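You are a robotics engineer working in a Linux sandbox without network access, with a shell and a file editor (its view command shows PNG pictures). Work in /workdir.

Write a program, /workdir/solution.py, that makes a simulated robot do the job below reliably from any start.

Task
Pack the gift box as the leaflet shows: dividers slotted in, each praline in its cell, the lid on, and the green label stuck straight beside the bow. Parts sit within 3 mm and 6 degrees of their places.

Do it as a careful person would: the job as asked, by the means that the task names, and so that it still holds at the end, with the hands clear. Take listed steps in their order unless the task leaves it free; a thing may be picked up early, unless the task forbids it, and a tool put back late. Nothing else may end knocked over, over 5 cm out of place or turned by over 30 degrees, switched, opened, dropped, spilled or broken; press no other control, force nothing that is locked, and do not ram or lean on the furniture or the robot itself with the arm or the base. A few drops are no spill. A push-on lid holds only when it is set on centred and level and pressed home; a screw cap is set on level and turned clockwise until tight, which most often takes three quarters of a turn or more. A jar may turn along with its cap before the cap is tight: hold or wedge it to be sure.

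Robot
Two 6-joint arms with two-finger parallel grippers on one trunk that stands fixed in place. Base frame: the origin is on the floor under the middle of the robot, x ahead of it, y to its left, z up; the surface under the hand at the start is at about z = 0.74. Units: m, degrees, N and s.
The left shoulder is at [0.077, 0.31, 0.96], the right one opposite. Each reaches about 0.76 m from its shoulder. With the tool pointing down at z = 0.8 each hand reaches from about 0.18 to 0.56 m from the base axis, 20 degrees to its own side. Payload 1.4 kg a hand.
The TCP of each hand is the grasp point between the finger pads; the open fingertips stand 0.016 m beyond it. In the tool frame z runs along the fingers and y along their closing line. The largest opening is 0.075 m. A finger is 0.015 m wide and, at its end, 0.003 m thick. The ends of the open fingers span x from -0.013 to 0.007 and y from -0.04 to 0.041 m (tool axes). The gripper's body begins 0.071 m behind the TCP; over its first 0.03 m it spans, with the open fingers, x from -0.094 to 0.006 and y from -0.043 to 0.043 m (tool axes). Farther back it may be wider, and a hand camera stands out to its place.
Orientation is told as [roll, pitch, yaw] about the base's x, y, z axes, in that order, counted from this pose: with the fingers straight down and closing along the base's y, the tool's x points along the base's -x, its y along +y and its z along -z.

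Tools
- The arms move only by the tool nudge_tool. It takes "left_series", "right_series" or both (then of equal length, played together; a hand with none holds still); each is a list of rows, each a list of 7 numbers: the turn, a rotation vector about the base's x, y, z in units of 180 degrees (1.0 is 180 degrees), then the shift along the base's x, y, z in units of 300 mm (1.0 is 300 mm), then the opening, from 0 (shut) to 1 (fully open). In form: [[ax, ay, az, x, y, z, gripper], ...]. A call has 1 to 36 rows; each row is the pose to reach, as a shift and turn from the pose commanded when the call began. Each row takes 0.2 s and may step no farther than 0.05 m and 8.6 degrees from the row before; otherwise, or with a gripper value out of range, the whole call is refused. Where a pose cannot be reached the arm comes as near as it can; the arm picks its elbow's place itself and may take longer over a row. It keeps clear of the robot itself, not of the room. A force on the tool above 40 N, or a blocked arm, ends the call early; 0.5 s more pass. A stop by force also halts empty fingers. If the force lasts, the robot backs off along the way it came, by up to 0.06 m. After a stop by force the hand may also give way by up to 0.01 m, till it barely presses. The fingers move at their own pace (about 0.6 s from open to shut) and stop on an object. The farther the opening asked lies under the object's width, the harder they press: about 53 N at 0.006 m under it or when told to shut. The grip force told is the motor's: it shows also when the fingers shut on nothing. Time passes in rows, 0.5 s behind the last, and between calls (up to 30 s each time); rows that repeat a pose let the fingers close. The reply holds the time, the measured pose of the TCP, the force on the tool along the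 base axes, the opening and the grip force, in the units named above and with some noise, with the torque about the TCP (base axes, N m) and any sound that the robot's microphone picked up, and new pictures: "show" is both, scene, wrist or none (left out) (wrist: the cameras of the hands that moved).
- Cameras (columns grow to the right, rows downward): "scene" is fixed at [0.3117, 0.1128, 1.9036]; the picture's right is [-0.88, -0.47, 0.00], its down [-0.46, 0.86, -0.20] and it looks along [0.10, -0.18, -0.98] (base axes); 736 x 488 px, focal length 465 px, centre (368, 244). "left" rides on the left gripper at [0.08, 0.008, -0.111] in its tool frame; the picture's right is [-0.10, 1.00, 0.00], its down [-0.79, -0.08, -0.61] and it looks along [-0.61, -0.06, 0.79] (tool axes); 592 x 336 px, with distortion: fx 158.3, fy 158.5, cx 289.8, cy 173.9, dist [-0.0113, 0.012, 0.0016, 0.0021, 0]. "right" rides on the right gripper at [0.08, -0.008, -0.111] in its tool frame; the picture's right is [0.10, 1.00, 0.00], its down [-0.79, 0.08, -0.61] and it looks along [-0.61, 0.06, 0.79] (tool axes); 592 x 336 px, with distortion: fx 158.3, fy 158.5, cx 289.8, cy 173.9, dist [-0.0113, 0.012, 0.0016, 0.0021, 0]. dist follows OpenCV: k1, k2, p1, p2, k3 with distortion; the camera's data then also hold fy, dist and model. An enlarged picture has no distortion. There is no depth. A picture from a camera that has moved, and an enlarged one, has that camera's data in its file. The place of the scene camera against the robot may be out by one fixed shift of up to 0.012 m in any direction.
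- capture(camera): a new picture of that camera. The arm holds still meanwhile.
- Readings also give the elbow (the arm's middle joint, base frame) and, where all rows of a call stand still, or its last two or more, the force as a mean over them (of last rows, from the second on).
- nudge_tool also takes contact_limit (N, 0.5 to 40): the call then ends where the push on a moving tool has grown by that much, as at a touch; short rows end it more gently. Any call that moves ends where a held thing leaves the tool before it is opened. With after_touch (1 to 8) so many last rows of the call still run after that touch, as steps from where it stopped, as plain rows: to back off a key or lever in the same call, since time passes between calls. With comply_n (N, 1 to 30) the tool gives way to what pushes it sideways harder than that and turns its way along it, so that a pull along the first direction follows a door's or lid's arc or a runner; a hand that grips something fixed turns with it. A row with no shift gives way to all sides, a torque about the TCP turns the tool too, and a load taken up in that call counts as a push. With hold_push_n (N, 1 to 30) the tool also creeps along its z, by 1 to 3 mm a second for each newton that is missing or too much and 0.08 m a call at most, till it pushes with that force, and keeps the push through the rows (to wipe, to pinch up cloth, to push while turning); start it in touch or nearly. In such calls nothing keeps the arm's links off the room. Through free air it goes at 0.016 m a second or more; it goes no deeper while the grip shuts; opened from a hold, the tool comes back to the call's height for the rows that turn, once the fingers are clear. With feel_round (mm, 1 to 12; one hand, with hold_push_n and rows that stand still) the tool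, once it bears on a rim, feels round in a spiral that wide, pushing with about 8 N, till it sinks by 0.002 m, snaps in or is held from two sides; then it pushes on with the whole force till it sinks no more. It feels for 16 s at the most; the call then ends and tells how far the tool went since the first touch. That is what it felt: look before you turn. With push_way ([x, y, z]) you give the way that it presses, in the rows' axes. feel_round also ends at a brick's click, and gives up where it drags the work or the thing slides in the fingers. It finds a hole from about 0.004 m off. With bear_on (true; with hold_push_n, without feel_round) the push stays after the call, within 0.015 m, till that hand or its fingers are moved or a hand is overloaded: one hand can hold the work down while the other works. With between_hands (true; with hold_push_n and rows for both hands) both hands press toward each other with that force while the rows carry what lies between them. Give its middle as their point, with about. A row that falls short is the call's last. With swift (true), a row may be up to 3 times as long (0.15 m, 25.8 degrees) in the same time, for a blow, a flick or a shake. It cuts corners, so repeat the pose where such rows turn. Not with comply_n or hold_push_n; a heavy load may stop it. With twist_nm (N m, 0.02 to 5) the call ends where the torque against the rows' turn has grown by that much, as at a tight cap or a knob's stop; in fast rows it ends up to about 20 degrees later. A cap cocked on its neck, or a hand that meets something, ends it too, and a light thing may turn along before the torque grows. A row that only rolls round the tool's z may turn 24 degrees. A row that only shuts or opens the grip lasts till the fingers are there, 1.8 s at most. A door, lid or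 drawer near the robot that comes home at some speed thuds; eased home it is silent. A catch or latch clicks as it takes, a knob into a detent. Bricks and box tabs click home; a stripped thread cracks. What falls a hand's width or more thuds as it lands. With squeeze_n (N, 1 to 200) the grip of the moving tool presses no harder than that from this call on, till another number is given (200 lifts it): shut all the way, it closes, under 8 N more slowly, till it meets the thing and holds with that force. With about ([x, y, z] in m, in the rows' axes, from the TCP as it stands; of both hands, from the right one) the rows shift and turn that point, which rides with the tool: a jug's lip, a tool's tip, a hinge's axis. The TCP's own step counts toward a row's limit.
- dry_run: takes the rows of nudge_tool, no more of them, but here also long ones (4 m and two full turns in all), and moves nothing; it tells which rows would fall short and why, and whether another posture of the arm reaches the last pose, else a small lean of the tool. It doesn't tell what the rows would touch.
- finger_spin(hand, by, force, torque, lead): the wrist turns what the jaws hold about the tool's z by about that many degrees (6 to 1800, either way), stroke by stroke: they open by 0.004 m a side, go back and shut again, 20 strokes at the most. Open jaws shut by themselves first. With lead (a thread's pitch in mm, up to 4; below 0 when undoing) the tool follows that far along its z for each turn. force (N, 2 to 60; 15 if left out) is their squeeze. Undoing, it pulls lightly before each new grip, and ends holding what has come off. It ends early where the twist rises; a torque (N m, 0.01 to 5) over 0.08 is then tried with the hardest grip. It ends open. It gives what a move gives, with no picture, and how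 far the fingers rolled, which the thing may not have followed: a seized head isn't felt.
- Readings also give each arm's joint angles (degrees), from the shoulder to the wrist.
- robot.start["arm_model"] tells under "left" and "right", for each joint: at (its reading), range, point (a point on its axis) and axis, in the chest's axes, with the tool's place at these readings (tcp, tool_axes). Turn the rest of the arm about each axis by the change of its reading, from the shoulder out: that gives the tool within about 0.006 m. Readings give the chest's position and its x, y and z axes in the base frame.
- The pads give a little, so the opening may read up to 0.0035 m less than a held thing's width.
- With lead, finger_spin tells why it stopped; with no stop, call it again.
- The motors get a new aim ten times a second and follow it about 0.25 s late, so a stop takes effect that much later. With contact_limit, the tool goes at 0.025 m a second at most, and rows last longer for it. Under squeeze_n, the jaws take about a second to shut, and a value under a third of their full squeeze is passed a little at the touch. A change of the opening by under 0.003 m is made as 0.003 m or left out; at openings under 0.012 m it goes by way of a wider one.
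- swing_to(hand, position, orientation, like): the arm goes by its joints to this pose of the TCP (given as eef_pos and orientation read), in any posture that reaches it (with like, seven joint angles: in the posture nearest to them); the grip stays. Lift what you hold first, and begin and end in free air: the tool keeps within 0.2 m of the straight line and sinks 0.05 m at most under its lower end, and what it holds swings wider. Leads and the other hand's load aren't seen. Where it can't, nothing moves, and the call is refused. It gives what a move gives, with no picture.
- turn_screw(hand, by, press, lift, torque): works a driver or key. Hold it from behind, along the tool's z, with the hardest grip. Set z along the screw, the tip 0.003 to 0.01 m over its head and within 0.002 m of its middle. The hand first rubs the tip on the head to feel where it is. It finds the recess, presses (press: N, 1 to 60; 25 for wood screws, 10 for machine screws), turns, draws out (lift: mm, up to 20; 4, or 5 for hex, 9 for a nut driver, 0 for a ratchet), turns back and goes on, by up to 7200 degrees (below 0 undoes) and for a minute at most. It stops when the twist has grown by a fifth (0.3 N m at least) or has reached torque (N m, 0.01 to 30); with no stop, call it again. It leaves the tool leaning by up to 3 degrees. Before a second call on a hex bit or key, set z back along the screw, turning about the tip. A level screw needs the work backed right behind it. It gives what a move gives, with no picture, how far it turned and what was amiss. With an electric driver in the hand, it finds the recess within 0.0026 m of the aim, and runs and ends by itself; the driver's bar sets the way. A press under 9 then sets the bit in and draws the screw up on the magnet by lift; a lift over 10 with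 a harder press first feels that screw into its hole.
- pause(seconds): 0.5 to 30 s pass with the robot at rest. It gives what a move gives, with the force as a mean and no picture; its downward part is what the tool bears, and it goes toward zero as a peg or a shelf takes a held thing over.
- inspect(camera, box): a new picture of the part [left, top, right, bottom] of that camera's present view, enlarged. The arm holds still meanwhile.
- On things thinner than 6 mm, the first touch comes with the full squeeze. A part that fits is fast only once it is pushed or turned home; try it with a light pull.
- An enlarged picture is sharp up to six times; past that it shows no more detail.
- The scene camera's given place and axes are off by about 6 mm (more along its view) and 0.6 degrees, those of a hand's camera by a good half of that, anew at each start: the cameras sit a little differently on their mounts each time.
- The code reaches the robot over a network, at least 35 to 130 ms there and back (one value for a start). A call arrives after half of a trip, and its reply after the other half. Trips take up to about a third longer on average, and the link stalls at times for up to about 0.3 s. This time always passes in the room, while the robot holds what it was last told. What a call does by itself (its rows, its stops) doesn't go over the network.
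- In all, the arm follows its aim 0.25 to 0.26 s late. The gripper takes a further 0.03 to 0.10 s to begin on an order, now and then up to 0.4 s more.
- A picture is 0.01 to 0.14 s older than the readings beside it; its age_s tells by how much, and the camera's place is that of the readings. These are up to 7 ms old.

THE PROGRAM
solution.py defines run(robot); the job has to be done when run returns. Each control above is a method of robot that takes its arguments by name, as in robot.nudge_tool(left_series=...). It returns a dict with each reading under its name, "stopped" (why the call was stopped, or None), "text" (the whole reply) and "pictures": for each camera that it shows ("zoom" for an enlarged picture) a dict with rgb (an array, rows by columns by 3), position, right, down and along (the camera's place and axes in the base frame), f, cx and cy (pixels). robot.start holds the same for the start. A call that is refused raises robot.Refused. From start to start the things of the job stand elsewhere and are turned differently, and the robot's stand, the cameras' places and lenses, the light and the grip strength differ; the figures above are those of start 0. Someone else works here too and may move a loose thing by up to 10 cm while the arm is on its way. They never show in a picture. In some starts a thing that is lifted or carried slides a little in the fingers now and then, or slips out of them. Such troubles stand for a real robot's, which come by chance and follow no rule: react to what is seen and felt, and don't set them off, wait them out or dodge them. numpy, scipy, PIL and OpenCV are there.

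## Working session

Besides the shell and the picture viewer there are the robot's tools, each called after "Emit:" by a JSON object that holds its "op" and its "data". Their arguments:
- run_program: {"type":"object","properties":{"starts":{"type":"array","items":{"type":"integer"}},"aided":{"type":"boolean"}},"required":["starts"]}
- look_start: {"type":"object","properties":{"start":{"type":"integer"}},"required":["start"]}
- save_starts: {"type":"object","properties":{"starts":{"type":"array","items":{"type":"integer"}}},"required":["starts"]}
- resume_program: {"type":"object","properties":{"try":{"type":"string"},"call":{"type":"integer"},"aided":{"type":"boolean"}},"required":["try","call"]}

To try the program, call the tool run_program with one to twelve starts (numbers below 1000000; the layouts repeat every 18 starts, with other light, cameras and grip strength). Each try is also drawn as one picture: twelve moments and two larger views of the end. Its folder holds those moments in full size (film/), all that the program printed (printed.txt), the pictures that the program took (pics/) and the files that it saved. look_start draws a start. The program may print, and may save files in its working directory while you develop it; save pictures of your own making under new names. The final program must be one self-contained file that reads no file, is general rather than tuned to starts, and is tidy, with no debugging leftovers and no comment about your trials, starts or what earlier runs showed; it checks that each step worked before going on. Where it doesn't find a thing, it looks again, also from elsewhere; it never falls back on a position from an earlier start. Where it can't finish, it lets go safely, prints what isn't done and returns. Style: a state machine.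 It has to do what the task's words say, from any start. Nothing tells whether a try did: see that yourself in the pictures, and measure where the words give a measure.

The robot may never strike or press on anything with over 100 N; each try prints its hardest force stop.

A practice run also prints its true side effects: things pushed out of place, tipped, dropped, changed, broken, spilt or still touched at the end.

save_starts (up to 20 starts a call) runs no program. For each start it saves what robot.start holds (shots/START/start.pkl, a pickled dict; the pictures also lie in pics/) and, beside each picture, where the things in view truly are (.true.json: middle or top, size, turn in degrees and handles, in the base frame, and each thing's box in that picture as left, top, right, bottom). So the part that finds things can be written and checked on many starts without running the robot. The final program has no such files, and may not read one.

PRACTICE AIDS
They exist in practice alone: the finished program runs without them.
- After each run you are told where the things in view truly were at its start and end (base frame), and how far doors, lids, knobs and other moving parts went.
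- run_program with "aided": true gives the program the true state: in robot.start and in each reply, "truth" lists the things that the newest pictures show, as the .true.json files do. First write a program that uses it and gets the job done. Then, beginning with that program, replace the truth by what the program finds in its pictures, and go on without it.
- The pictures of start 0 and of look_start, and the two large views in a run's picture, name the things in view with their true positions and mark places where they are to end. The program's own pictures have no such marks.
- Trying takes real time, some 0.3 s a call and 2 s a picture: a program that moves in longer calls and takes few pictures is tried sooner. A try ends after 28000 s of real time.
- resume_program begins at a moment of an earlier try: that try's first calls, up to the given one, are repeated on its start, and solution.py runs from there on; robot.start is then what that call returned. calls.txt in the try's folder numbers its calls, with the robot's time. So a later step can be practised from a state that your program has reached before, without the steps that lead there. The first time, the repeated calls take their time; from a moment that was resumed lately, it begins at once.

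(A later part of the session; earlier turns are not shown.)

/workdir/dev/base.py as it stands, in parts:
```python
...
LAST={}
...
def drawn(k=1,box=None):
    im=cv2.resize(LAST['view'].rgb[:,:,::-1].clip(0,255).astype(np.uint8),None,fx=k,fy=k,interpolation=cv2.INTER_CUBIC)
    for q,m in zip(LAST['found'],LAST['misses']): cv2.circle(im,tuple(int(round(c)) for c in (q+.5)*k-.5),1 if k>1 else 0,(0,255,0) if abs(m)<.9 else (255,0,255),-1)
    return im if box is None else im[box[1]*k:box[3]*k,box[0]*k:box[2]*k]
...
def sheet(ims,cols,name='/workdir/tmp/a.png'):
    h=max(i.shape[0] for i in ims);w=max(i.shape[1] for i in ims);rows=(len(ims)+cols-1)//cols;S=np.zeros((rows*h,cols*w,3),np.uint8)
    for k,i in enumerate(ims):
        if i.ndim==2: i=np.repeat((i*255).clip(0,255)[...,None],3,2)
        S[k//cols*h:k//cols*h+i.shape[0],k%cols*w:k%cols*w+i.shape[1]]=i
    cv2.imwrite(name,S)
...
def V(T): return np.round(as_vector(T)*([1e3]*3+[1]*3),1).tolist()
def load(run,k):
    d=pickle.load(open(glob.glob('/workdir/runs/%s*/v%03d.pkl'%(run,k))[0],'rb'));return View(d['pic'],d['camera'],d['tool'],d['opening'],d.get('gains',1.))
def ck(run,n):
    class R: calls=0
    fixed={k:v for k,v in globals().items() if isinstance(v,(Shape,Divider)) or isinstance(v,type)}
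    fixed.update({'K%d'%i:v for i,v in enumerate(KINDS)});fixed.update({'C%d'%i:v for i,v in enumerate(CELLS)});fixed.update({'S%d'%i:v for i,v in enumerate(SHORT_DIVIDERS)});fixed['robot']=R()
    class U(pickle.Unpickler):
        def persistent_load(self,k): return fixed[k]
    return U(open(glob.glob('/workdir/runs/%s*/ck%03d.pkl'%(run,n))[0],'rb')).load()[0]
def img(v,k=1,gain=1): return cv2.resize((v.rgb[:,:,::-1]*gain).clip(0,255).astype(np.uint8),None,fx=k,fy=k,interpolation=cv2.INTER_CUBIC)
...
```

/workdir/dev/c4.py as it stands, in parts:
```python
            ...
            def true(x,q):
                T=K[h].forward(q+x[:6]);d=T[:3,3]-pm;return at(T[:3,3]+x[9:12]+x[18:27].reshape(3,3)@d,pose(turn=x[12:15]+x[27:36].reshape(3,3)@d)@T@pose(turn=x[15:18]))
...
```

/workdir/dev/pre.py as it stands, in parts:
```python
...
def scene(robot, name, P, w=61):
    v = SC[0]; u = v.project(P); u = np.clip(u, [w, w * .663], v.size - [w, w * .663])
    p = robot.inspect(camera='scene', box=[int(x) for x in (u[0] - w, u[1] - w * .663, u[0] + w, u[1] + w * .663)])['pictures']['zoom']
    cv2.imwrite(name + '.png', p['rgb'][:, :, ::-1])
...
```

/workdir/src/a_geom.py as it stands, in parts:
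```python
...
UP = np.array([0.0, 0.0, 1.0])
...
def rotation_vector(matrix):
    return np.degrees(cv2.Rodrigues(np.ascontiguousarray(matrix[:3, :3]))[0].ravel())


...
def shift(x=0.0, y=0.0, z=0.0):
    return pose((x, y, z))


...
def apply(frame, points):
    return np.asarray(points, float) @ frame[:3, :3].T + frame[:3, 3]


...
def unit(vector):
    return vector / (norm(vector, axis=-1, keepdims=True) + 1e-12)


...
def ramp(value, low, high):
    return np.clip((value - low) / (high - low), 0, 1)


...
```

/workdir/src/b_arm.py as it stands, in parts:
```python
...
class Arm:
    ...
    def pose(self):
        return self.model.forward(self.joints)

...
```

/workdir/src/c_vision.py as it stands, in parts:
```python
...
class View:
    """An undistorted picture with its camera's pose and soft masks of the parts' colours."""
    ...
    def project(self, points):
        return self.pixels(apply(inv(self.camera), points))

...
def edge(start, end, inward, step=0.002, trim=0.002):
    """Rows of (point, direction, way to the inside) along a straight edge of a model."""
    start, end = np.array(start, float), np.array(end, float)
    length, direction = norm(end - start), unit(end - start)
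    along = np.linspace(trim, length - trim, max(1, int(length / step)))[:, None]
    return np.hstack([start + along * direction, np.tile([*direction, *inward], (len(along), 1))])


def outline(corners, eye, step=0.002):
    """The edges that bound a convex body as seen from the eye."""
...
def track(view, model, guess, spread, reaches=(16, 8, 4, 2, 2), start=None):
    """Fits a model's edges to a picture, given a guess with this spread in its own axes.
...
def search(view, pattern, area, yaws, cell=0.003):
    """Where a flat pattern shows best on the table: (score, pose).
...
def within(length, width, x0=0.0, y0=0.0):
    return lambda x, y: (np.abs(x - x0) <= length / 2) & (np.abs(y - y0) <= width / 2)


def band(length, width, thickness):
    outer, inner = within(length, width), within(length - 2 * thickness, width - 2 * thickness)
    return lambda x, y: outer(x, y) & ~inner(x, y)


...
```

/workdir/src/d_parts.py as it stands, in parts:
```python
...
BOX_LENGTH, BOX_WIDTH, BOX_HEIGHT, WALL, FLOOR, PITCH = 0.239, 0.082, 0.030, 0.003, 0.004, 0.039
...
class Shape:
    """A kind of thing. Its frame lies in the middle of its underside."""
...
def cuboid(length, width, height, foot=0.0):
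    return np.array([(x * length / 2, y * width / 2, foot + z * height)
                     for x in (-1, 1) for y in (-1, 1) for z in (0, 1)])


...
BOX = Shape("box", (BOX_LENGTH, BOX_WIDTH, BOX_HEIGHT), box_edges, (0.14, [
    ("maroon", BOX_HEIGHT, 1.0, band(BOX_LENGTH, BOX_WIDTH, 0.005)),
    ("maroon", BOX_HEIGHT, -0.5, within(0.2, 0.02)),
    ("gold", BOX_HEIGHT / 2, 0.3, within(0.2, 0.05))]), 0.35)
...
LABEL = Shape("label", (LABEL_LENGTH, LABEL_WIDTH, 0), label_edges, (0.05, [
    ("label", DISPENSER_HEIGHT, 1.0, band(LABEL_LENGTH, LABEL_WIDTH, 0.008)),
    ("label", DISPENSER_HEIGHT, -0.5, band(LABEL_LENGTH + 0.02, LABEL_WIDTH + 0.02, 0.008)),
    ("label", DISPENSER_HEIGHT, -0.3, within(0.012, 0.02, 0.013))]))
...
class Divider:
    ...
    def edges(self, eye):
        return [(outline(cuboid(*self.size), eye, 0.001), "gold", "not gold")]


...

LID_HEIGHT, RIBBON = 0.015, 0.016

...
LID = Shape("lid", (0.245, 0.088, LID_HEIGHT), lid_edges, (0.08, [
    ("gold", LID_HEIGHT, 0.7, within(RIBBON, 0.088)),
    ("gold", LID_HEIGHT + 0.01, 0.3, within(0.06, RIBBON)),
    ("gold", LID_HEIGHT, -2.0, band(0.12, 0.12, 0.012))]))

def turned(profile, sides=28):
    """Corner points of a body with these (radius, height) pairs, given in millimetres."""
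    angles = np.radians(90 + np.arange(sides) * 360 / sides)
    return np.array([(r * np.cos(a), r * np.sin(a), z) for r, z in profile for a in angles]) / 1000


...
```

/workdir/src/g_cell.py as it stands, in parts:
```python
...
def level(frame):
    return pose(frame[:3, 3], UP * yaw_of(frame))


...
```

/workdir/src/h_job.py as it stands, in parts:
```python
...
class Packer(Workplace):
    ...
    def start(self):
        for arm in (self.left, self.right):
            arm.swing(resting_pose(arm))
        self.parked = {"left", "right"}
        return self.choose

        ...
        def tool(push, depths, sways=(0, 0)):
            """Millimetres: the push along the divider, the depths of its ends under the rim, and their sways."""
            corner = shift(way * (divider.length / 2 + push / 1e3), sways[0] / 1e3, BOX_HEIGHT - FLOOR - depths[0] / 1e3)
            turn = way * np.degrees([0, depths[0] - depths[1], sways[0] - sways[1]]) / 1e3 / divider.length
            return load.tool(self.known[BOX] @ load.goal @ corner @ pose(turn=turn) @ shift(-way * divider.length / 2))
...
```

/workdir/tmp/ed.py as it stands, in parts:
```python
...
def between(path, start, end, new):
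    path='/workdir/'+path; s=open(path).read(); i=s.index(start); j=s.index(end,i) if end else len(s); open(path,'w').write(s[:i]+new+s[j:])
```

View /workdir/tmp/a.png

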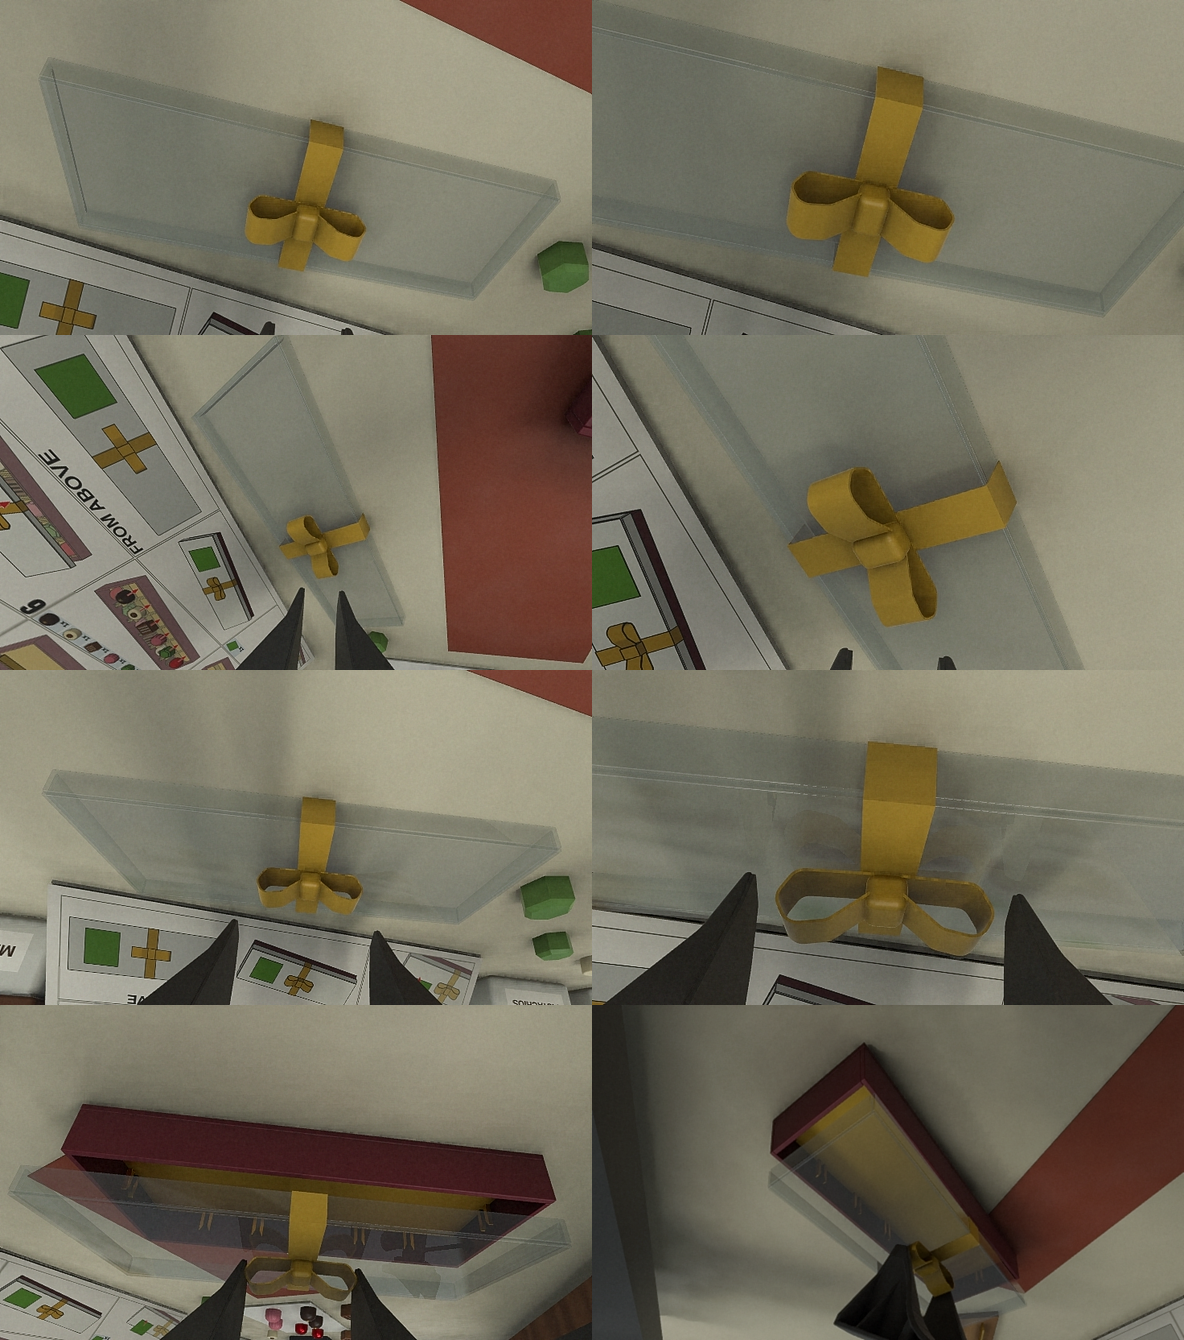

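View /workdir/tmp/b.png

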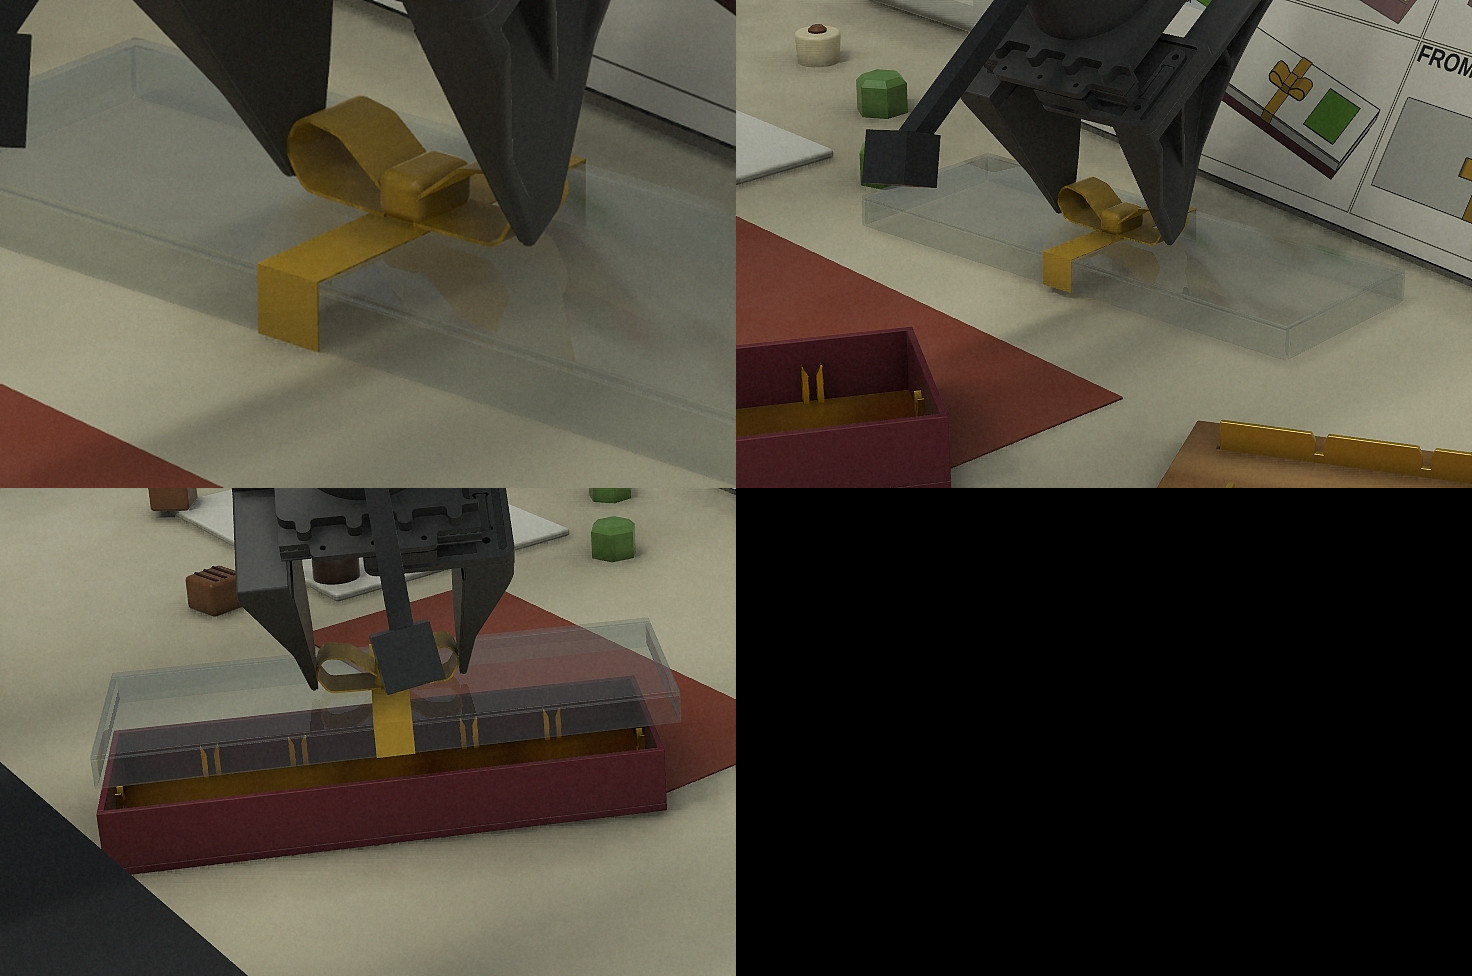

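```bash
cd /workdir; cat > tmp/x.py <<'E'
exec(open('/workdir/dev/base.py').read())
ims=[]
for k in (64,70):
    v=load('023',k); 
    ims.append(img(v,2,1.3))
    ims.append(cv2.resize(ramp(v.v,-.22,.05),None,fx=2,fy=2))
sheet(ims,1)
print(v.v[20:40,20:40].mean(), v.u[20:40,20:40].mean(), v.v[140:150,150:170].mean(), v.u[140:150,150:170].mean())
E
python3 tmp/x.py
```

```text
-0.15166467 0.015853379 -0.110928886 -0.011295983
```

View /workdir/tmp/a.png

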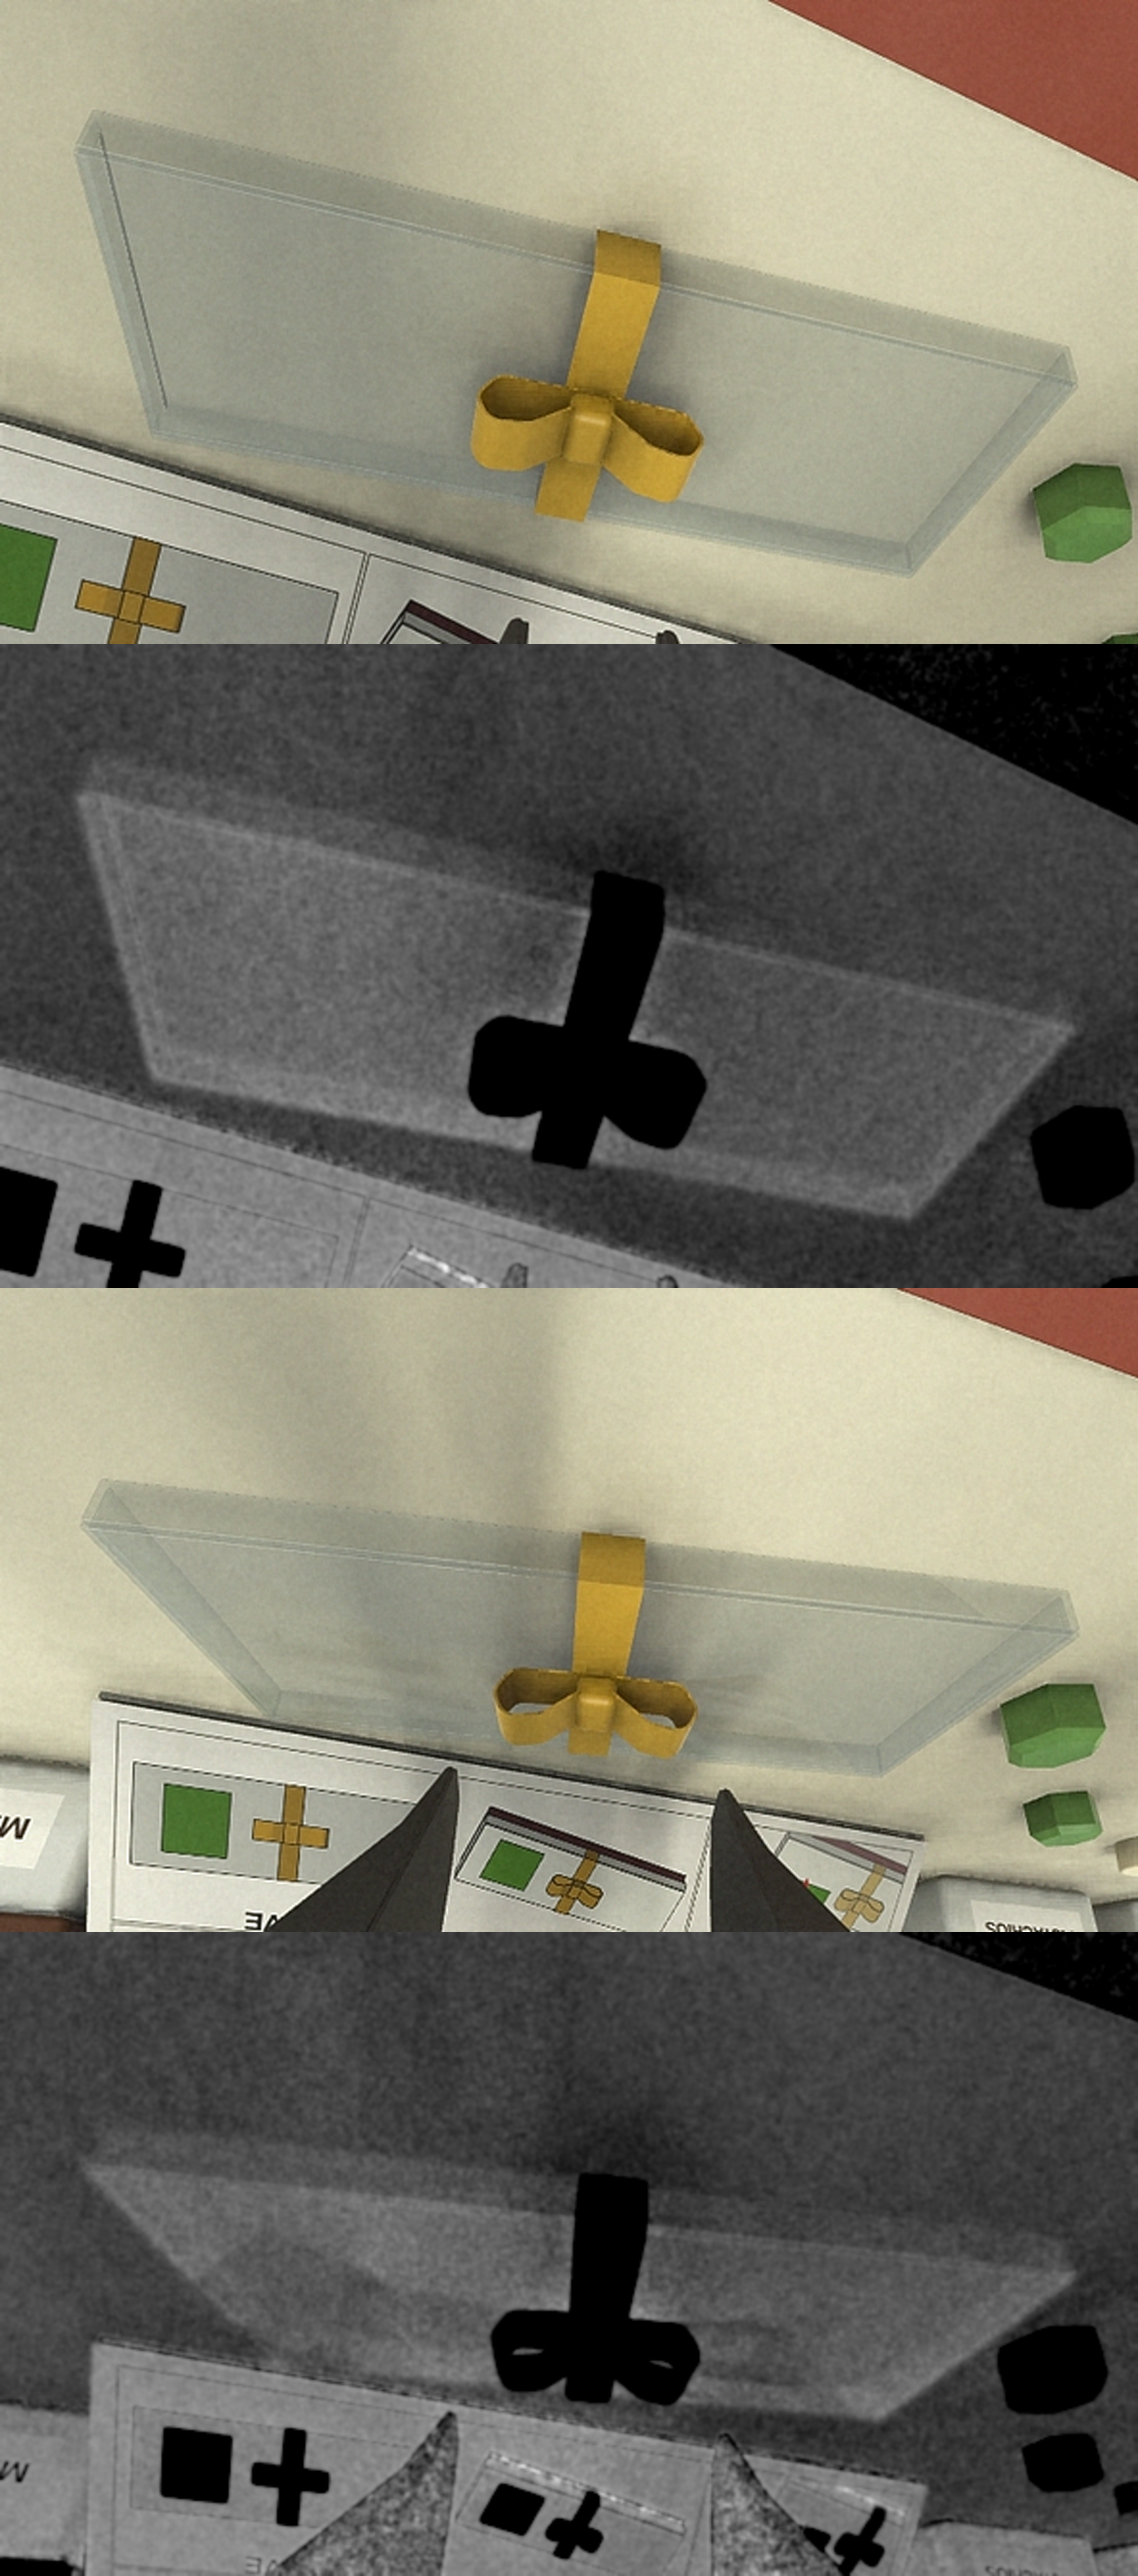

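```bash
cd /workdir; cat > tmp/x.py <<'E'
exec(open('/workdir/dev/base.py').read())
from scipy.optimize import least_squares
views=[load('023',k) for k in (64,65,67,68,70)]
def model(L,W,H,R,WR):
    def edges(eye):
        s=np.sign(eye[1])
        rib=[edge((side*R/2,a,H+.0003),(side*R/2,b,H+.0003),(-side,0,0),.001) for side in (-1,1) for a,b in ((s*.012,s*WR/2),)]
        rib+=[edge((side*R/2,s*WR/2,0),(side*R/2,s*WR/2,H),(-side,0,0),.001,.001) for side in (-1,1)]
        rib+=[edge((-R/2,-s*WR/2,H+.0003),(R/2,-s*WR/2,H+.0003),(0,s,0),.001)]
        rib+=[edge((-R/2,s*WR/2,0),(R/2,s*WR/2,0),(0,0,1),.001)]
        return [(np.vstack(rib),'gold','not gold'),(outline(cuboid(L,W,H),eye),'not gold','not gold')]
    return edges
g=pose((.6388,-.1354,.7385),UP*-82.8)
d=np.array([.245,.088,.015,.016,.089])
ims=[]
for it in range(3):
  data=[]
  for v in views:
    f=track(v,model(*d),g,[.004]*3+[1]*3,(12,8,4,3,2))
    P=LAST['points'];F=LAST['found'];m=LAST['misses']
    if it==2: ims.append(drawn(1)); print(V(f.pose),f.share)
    # normals again
    rows=np.vstack([r for r,_,_ in model(*d)(apply(inv(f.pose),v.camera[:3,3]))])
    idx=[np.argmin(norm(rows[:,:3]-p,axis=1)) for p in P]
    R=rows[idx]; a=v.project(apply(f.pose,R[:,:3]));b=v.project(apply(f.pose,R[:,:3]+1e-4*R[:,3:6]));n=unit(b-a)[:,::-1]*[1,-1]
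    nr=len(model(*d)(apply(inv(f.pose),v.camera[:3,3]))[0][0])
    data.append((v,f.pose,P,F,n,np.array(idx)<nr))
  def res(x):
    out=[]
    for k,(v,T,P,F,n,rib) in enumerate(data):
        dd=d+x[:5]*1e-3
        S=np.where(rib[:,None],[dd[3]/d[3],dd[4]/d[4],dd[2]/d[2]],[dd[0]/d[0],dd[1]/d[1],dd[2]/d[2]])
        y=x[5+6*k:11+6*k]
        TT=T@pose(y[:3]*1e-3,y[3:])
        out.append(((v.project(apply(TT,P*S))-F)*n).sum(1)/.7)
        out.append(np.array([(TT[2,3]-.7385)/.0002,*rotation_vector(TT@inv(level(TT)))[:2]/.1]))
    return np.concatenate(out)
  x=least_squares(res,np.zeros(35),loss='soft_l1').x
  d=d+x[:5]*1e-3; print(d*1e3)
sheet(ims,2)
E
python3 tmp/x.py
```

```text
[242.27  86.61  14.87  16.02  88.18]
[242.49  86.71  14.59  16.04  88.42]
[642.4, -135.3, 738.5, -0.0, 0.4, -82.9] 0.8884120171673819
[642.5, -135.4, 738.6, 0.2, 0.1, -83.0] 0.8246575342465754
[641.8, -134.6, 738.7, -0.4, 0.4, -82.8] 0.9136690647482014
[638.7, -134.7, 738.3, -0.2, 0.6, -82.6] 0.38257575757575757
[642.3, -134.9, 737.8, 0.1, 0.4, -82.9] 0.8068669527896996
[242.49  86.69  14.59  16.04  88.42]
```

View /workdir/tmp/a.png

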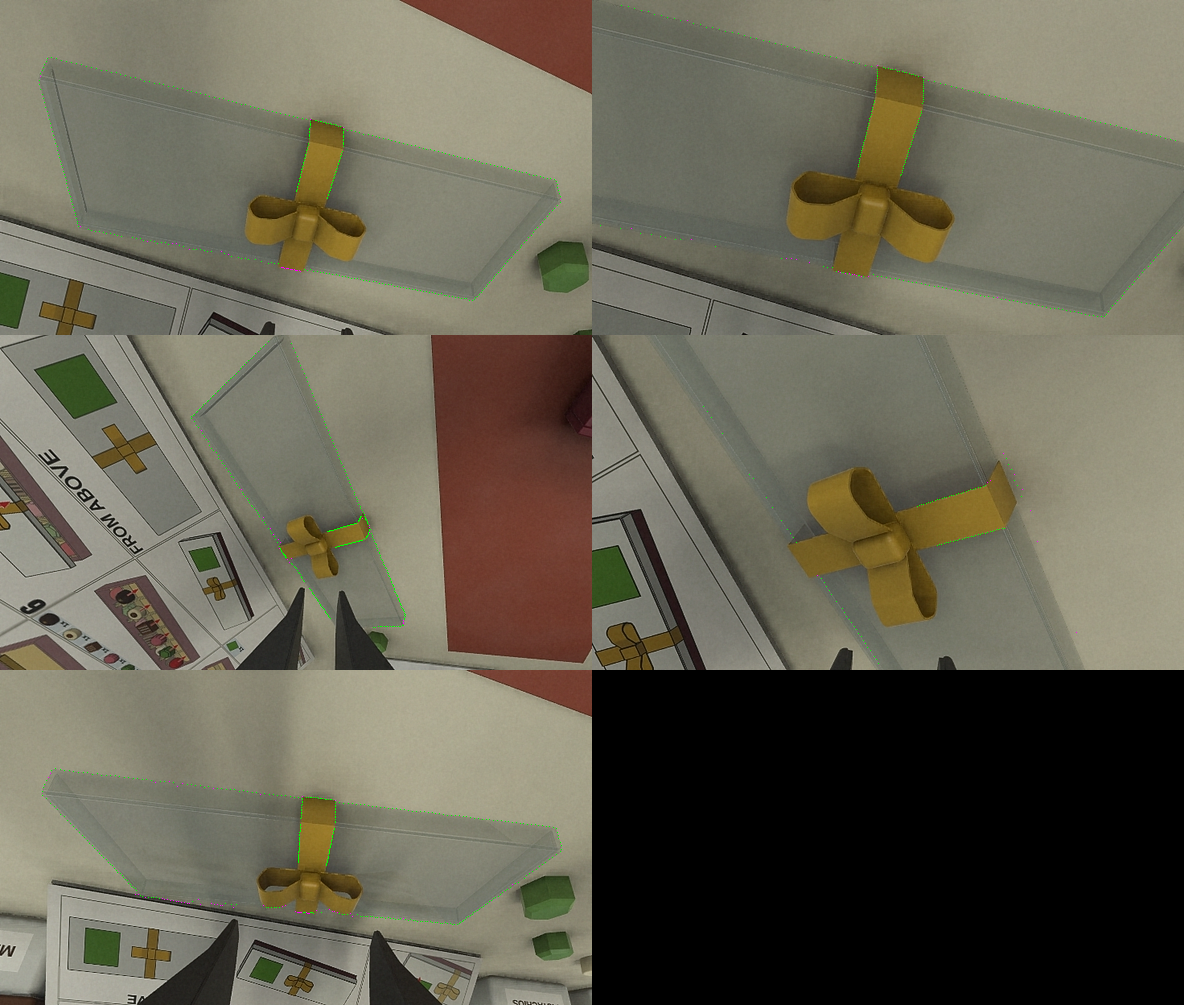

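```bash
cd /workdir; ls runs/022_start21/film runs/023_start8/film; cat runs/023_start8/printed.txt | head -30
```

```text
runs/022_start21/film:
00_0s.png
01_34s.png
02_63s.png
03_117s.png
04_154s.png
05_209s.png
06_263s.png
07_327s.png
08_413s.png
09_546s.png
10_685s.png
11_881s.png

runs/023_start8/film:
00_168s.png
01_177s.png
02_177s.png
03_188s.png
04_188s.png
05_198s.png
06_198s.png
07_203s.png
08_203s.png
09_216s.png
10_216s.png
11_216s.png
```

View /workdir/runs/023_start8/film.png

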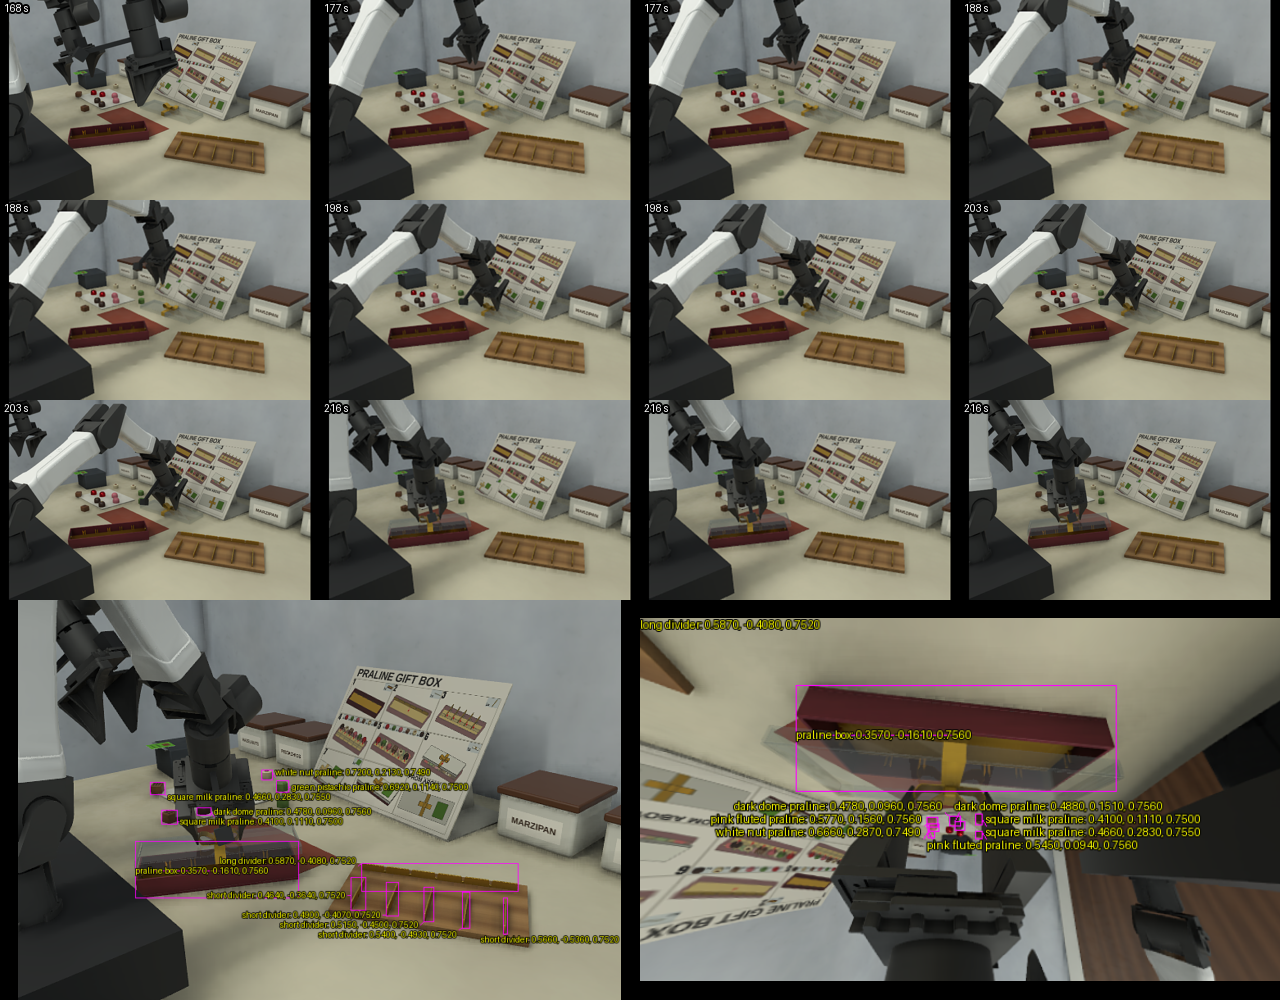

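```bash
cd /workdir; cat > tmp/x.py <<'E'
exec(open('/workdir/dev/base.py').read())
for s in range(18):
    st=pickle.load(open('shots/%d/start.pkl'%s,'rb'))
    v=View(st['pictures']['scene'])
    tr=json.load(open(glob.glob('shots/%d/pics/*scene.true.json'%s)[0]))
    tr=tr if isinstance(tr,list) else tr.get('things',tr)
    b=[t for t in tr if 'box' in t.get('name','')][0]
    sc,g=search(v,LID.pattern,(.45,.75,-.3,.25),np.arange(-180,0,4))
    sc2,g2=search(v,LABEL.pattern,(.35,.7,.2,.55),np.arange(-90,90,4))
    print(s,{k:b[k] for k in b if k not in('name','box','size')},'lid %.2f'%sc,V(g)[:2],V(g)[5],'%.3f'%norm(g[:2,3]-[.06,-.3]),'label %.2f'%sc2,V(g2)[:2],V(g2)[5])
E
python3 tmp/x.py
```

```text
0 {'centre': [0.352, -0.109, 0.756], 'yaw': -53.0, 'tilt': 0, 'foot_top_z': [0.74, 0.771]} lid 0.70 [625.0, -191.0] -92.0 0.575 label 0.80 [534.0, 384.0] -2.0
1 {'centre': [0.471, -0.16, 0.756], 'yaw': -101.0, 'tilt': 0, 'foot_top_z': [0.741, 0.771]} lid 0.91 [487.0, -92.0] 180.0 0.475 label 0.81 [534.0, 384.0] 10.0
2 {'centre': [0.491, -0.157, 0.756], 'yaw': -99.0, 'tilt': 0, 'foot_top_z': [0.741, 0.771]} lid 0.78 [691.0, -188.0] -84.0 0.641 label 0.80 [513.0, 396.0] 10.0
3 {'centre': [0.392, -0.178, 0.756], 'yaw': -106.0, 'tilt': 1, 'foot_top_z': [0.74, 0.772]} lid 0.79 [616.0, -161.0] -84.0 0.573 label 0.23 [396.0, 297.0] 2.0
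4 {'centre': [0.536, -0.131, 0.756], 'yaw': 92.0, 'tilt': 0, 'foot_top_z': [0.741, 0.771]} lid 0.81 [688.0, -200.0] -88.0 0.636 label 0.78 [576.0, 336.0] 2.0
5 {'centre': [0.384, -0.087, 0.756], 'yaw': -54.0, 'tilt': 0, 'foot_top_z': [0.74, 0.772]} lid 0.82 [613.0, -92.0] -88.0 0.591 label 0.43 [498.0, 417.0] -10.0
6 {'centre': [0.467, -0.151, 0.756], 'yaw': -87.0, 'tilt': 0, 'foot_top_z': [0.741, 0.771]} lid 0.98 [466.0, -80.0] -12.0 0.462 label 0.81 [495.0, 348.0] -6.0
7 {'centre': [0.402, -0.07, 0.756], 'yaw': -23.0, 'tilt': 0, 'foot_top_z': [0.74, 0.772]} lid 0.77 [589.0, -53.0] -88.0 0.584 label 0.80 [582.0, 432.0] 10.0
8 {'centre': [0.39, -0.141, 0.756], 'yaw': 58.0, 'tilt': 1, 'foot_top_z': [0.74, 0.772]} lid 0.77 [667.0, -119.0] -76.0 0.633 label 0.30 [564.0, 432.0] -10.0
9 {'centre': [0.469, -0.128, 0.756], 'yaw': -88.0, 'tilt': 0, 'foot_top_z': [0.741, 0.771]} lid 0.90 [478.0, -203.0] -156.0 0.429 label 0.76 [453.0, 444.0] -2.0
10 {'centre': [0.357, -0.073, 0.756], 'yaw': 38.0, 'tilt': 0, 'foot_top_z': [0.74, 0.772]} lid 0.52 [451.0, 4.0] -148.0 0.495 label 0.79 [588.0, 426.0] 18.0
11 {'centre': [0.399, -0.184, 0.756], 'yaw': -180.0, 'tilt': 0, 'foot_top_z': [0.74, 0.772]} lid 0.80 [619.0, -218.0] -84.0 0.565 label 0.82 [534.0, 327.0] 10.0
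12 {'centre': [0.402, -0.098, 0.756], 'yaw': 82.0, 'tilt': 1, 'foot_top_z': [0.74, 0.772]} lid 0.86 [604.0, -167.0] -80.0 0.560 label 0.00 [300.0, 150.0] -90.0
13 {'centre': [0.435, -0.001, 0.756], 'yaw': -26.0, 'tilt': 0, 'foot_top_z': [0.741, 0.771]} lid 0.85 [640.0, -32.0] -84.0 0.639 label 0.51 [501.0, 519.0] 2.0
14 {'centre': [0.378, -0.089, 0.756], 'yaw': 118.0, 'tilt': 1, 'foot_top_z': [0.74, 0.772]} lid 0.78 [571.0, -62.0] -96.0 0.564 label 0.83 [582.0, 414.0] 30.0
15 {'centre': [0.331, -0.112, 0.755], 'yaw': 100.0, 'tilt': 0, 'foot_top_z': [0.74, 0.77]} lid 0.28 [655.0, -104.0] -28.0 0.626 label 0.75 [492.0, 411.0] 22.0
16 {'centre': [0.408, -0.129, 0.756], 'yaw': 69.0, 'tilt': 1, 'foot_top_z': [0.74, 0.772]} lid 0.85 [610.0, -110.0] -80.0 0.582 label 0.87 [618.0, 384.0] 10.0
17 {'centre': [0.411, -0.224, 0.756], 'yaw': 152.0, 'tilt': 1, 'foot_top_z': [0.74, 0.772]} lid 0.86 [646.0, -185.0] -92.0 0.597 label 0.45 [570.0, 303.0] -18.0
```

```bash
cd /workdir
cat > tmp/e.py <<'E'
exec(open('/workdir/tmp/ed.py').read())
between('src/d_parts.py','LID_HEIGHT, RIBBON = 0.015','def turned','''LID_LENGTH, LID_WIDTH, LID_HEIGHT, LID_WALL, RIBBON, BOW = 0.244, 0.087, 0.015, 0.002, 0.016, 0.061
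LID_SEAT = shift(z=BOX_HEIGHT + LID_WALL - LID_HEIGHT)


def lid_edges(eye):
    """The clear lid's faint outline, and the ribbon from the bow down to the nearer side's foot."""
    near, half, top = np.sign(eye[1]) * (LID_WIDTH / 2 + 0.0008), RIBBON / 2, LID_HEIGHT + 0.0005
    ribbon = [edge((x, y, top), (x, near, z), (-x, 0, 0), 0.0007, 0.001)
              for x in (-half, half) for y, z in ((0.3 * near, top), (near, 0))]
    ribbon.append(edge((-half, near, 0), (half, near, 0), UP, 0.0007))
    rim = outline(LID.corners, eye, 0.003)
    return [(np.vstack(ribbon), "gold", "not gold"), (rim[np.abs(rim[:, 0]) > RIBBON], "not gold", "not gold")]


LID = Shape("lid", (LID_LENGTH, LID_WIDTH, LID_HEIGHT), lid_edges, (0.08, [
    ("gold", LID_HEIGHT, 0.7, within(RIBBON, LID_WIDTH)),
    ("gold", LID_HEIGHT + 0.01, 0.3, within(BOW, RIBBON)),
    ("gold", LID_HEIGHT, -2.0, band(0.12, 0.12, 0.012))]))


''')
E
cat tmp/ed.py; python3 tmp/e.py; cat > tmp/x.py <<'E'
exec(open('/workdir/dev/base.py').read())
job=ck('023',84)
ims=[]
g=pose((.6388,-.1354,.7385),UP*-82.8)
for k in (62,64,65,67,68,70,74):
    v=load('023',k); f=track(v,LID.edges,g,[.005]*3+[1.5]*3,(16,8,4,2,2)); print(k,V(f.pose),'%.2f'%f.share); ims.append(drawn())
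v=load('023',81); g=v.tool@job.load.held
f=track(v,LID.edges,g,[.005]*3+[3]*3,(16,8,4,2,2)); print(V(inv(g)@f.pose),'%.2f'%f.share,np.sqrt(np.diag(f.covariance))*([1e3]*3+[1]*3)); ims.append(drawn())
f=track(v,BOX.edges,job.known[BOX],[.005]*3+[1.5]*3,(16,8,4,2,2)); print(V(inv(job.known[BOX])@f.pose),'%.2f'%f.share,np.sqrt(np.diag(f.covariance))*([1e3]*3+[1]*3)); ims.append(drawn())
sheet(ims[:1]+ims[4:],2)
E
python3 tmp/x.py
```

```text
def sub(path, old, new, count=1):
    path='/workdir/'+path; s=open(path).read(); assert old in s, (path, old); open(path,'w').write(s.replace(old,new,count))
def between(path, start, end, new):
    path='/workdir/'+path; s=open(path).read(); i=s.index(start); j=s.index(end,i) if end else len(s); open(path,'w').write(s[:i]+new+s[j:])
62 [644.6, -135.5, 736.9, -0.3, 0.5, -83.1] 0.97
64 [643.7, -135.0, 736.9, -0.1, 0.5, -82.9] 0.97
65 [643.1, -135.3, 737.6, -0.2, 0.2, -83.1] 0.95
67 [642.6, -133.9, 737.2, -0.3, 0.5, -82.7] 0.95
68 [642.0, -134.6, 738.4, -0.4, 0.8, -82.5] 0.94
70 [643.3, -134.7, 736.8, -0.0, 0.4, -82.9] 0.86
74 [642.6, -135.3, 737.7, 0.1, 0.3, -82.8] 0.87
[0.2, 3.7, -0.0, -0.0, 0.4, 0.0] 0.79 [0.06 0.15 0.09 0.14 0.04 0.07]
[2.5, -3.0, 0.1, -0.5, -0.6, 0.2] 0.30 [0.61 0.25 0.44 0.25 0.32 0.28]
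```

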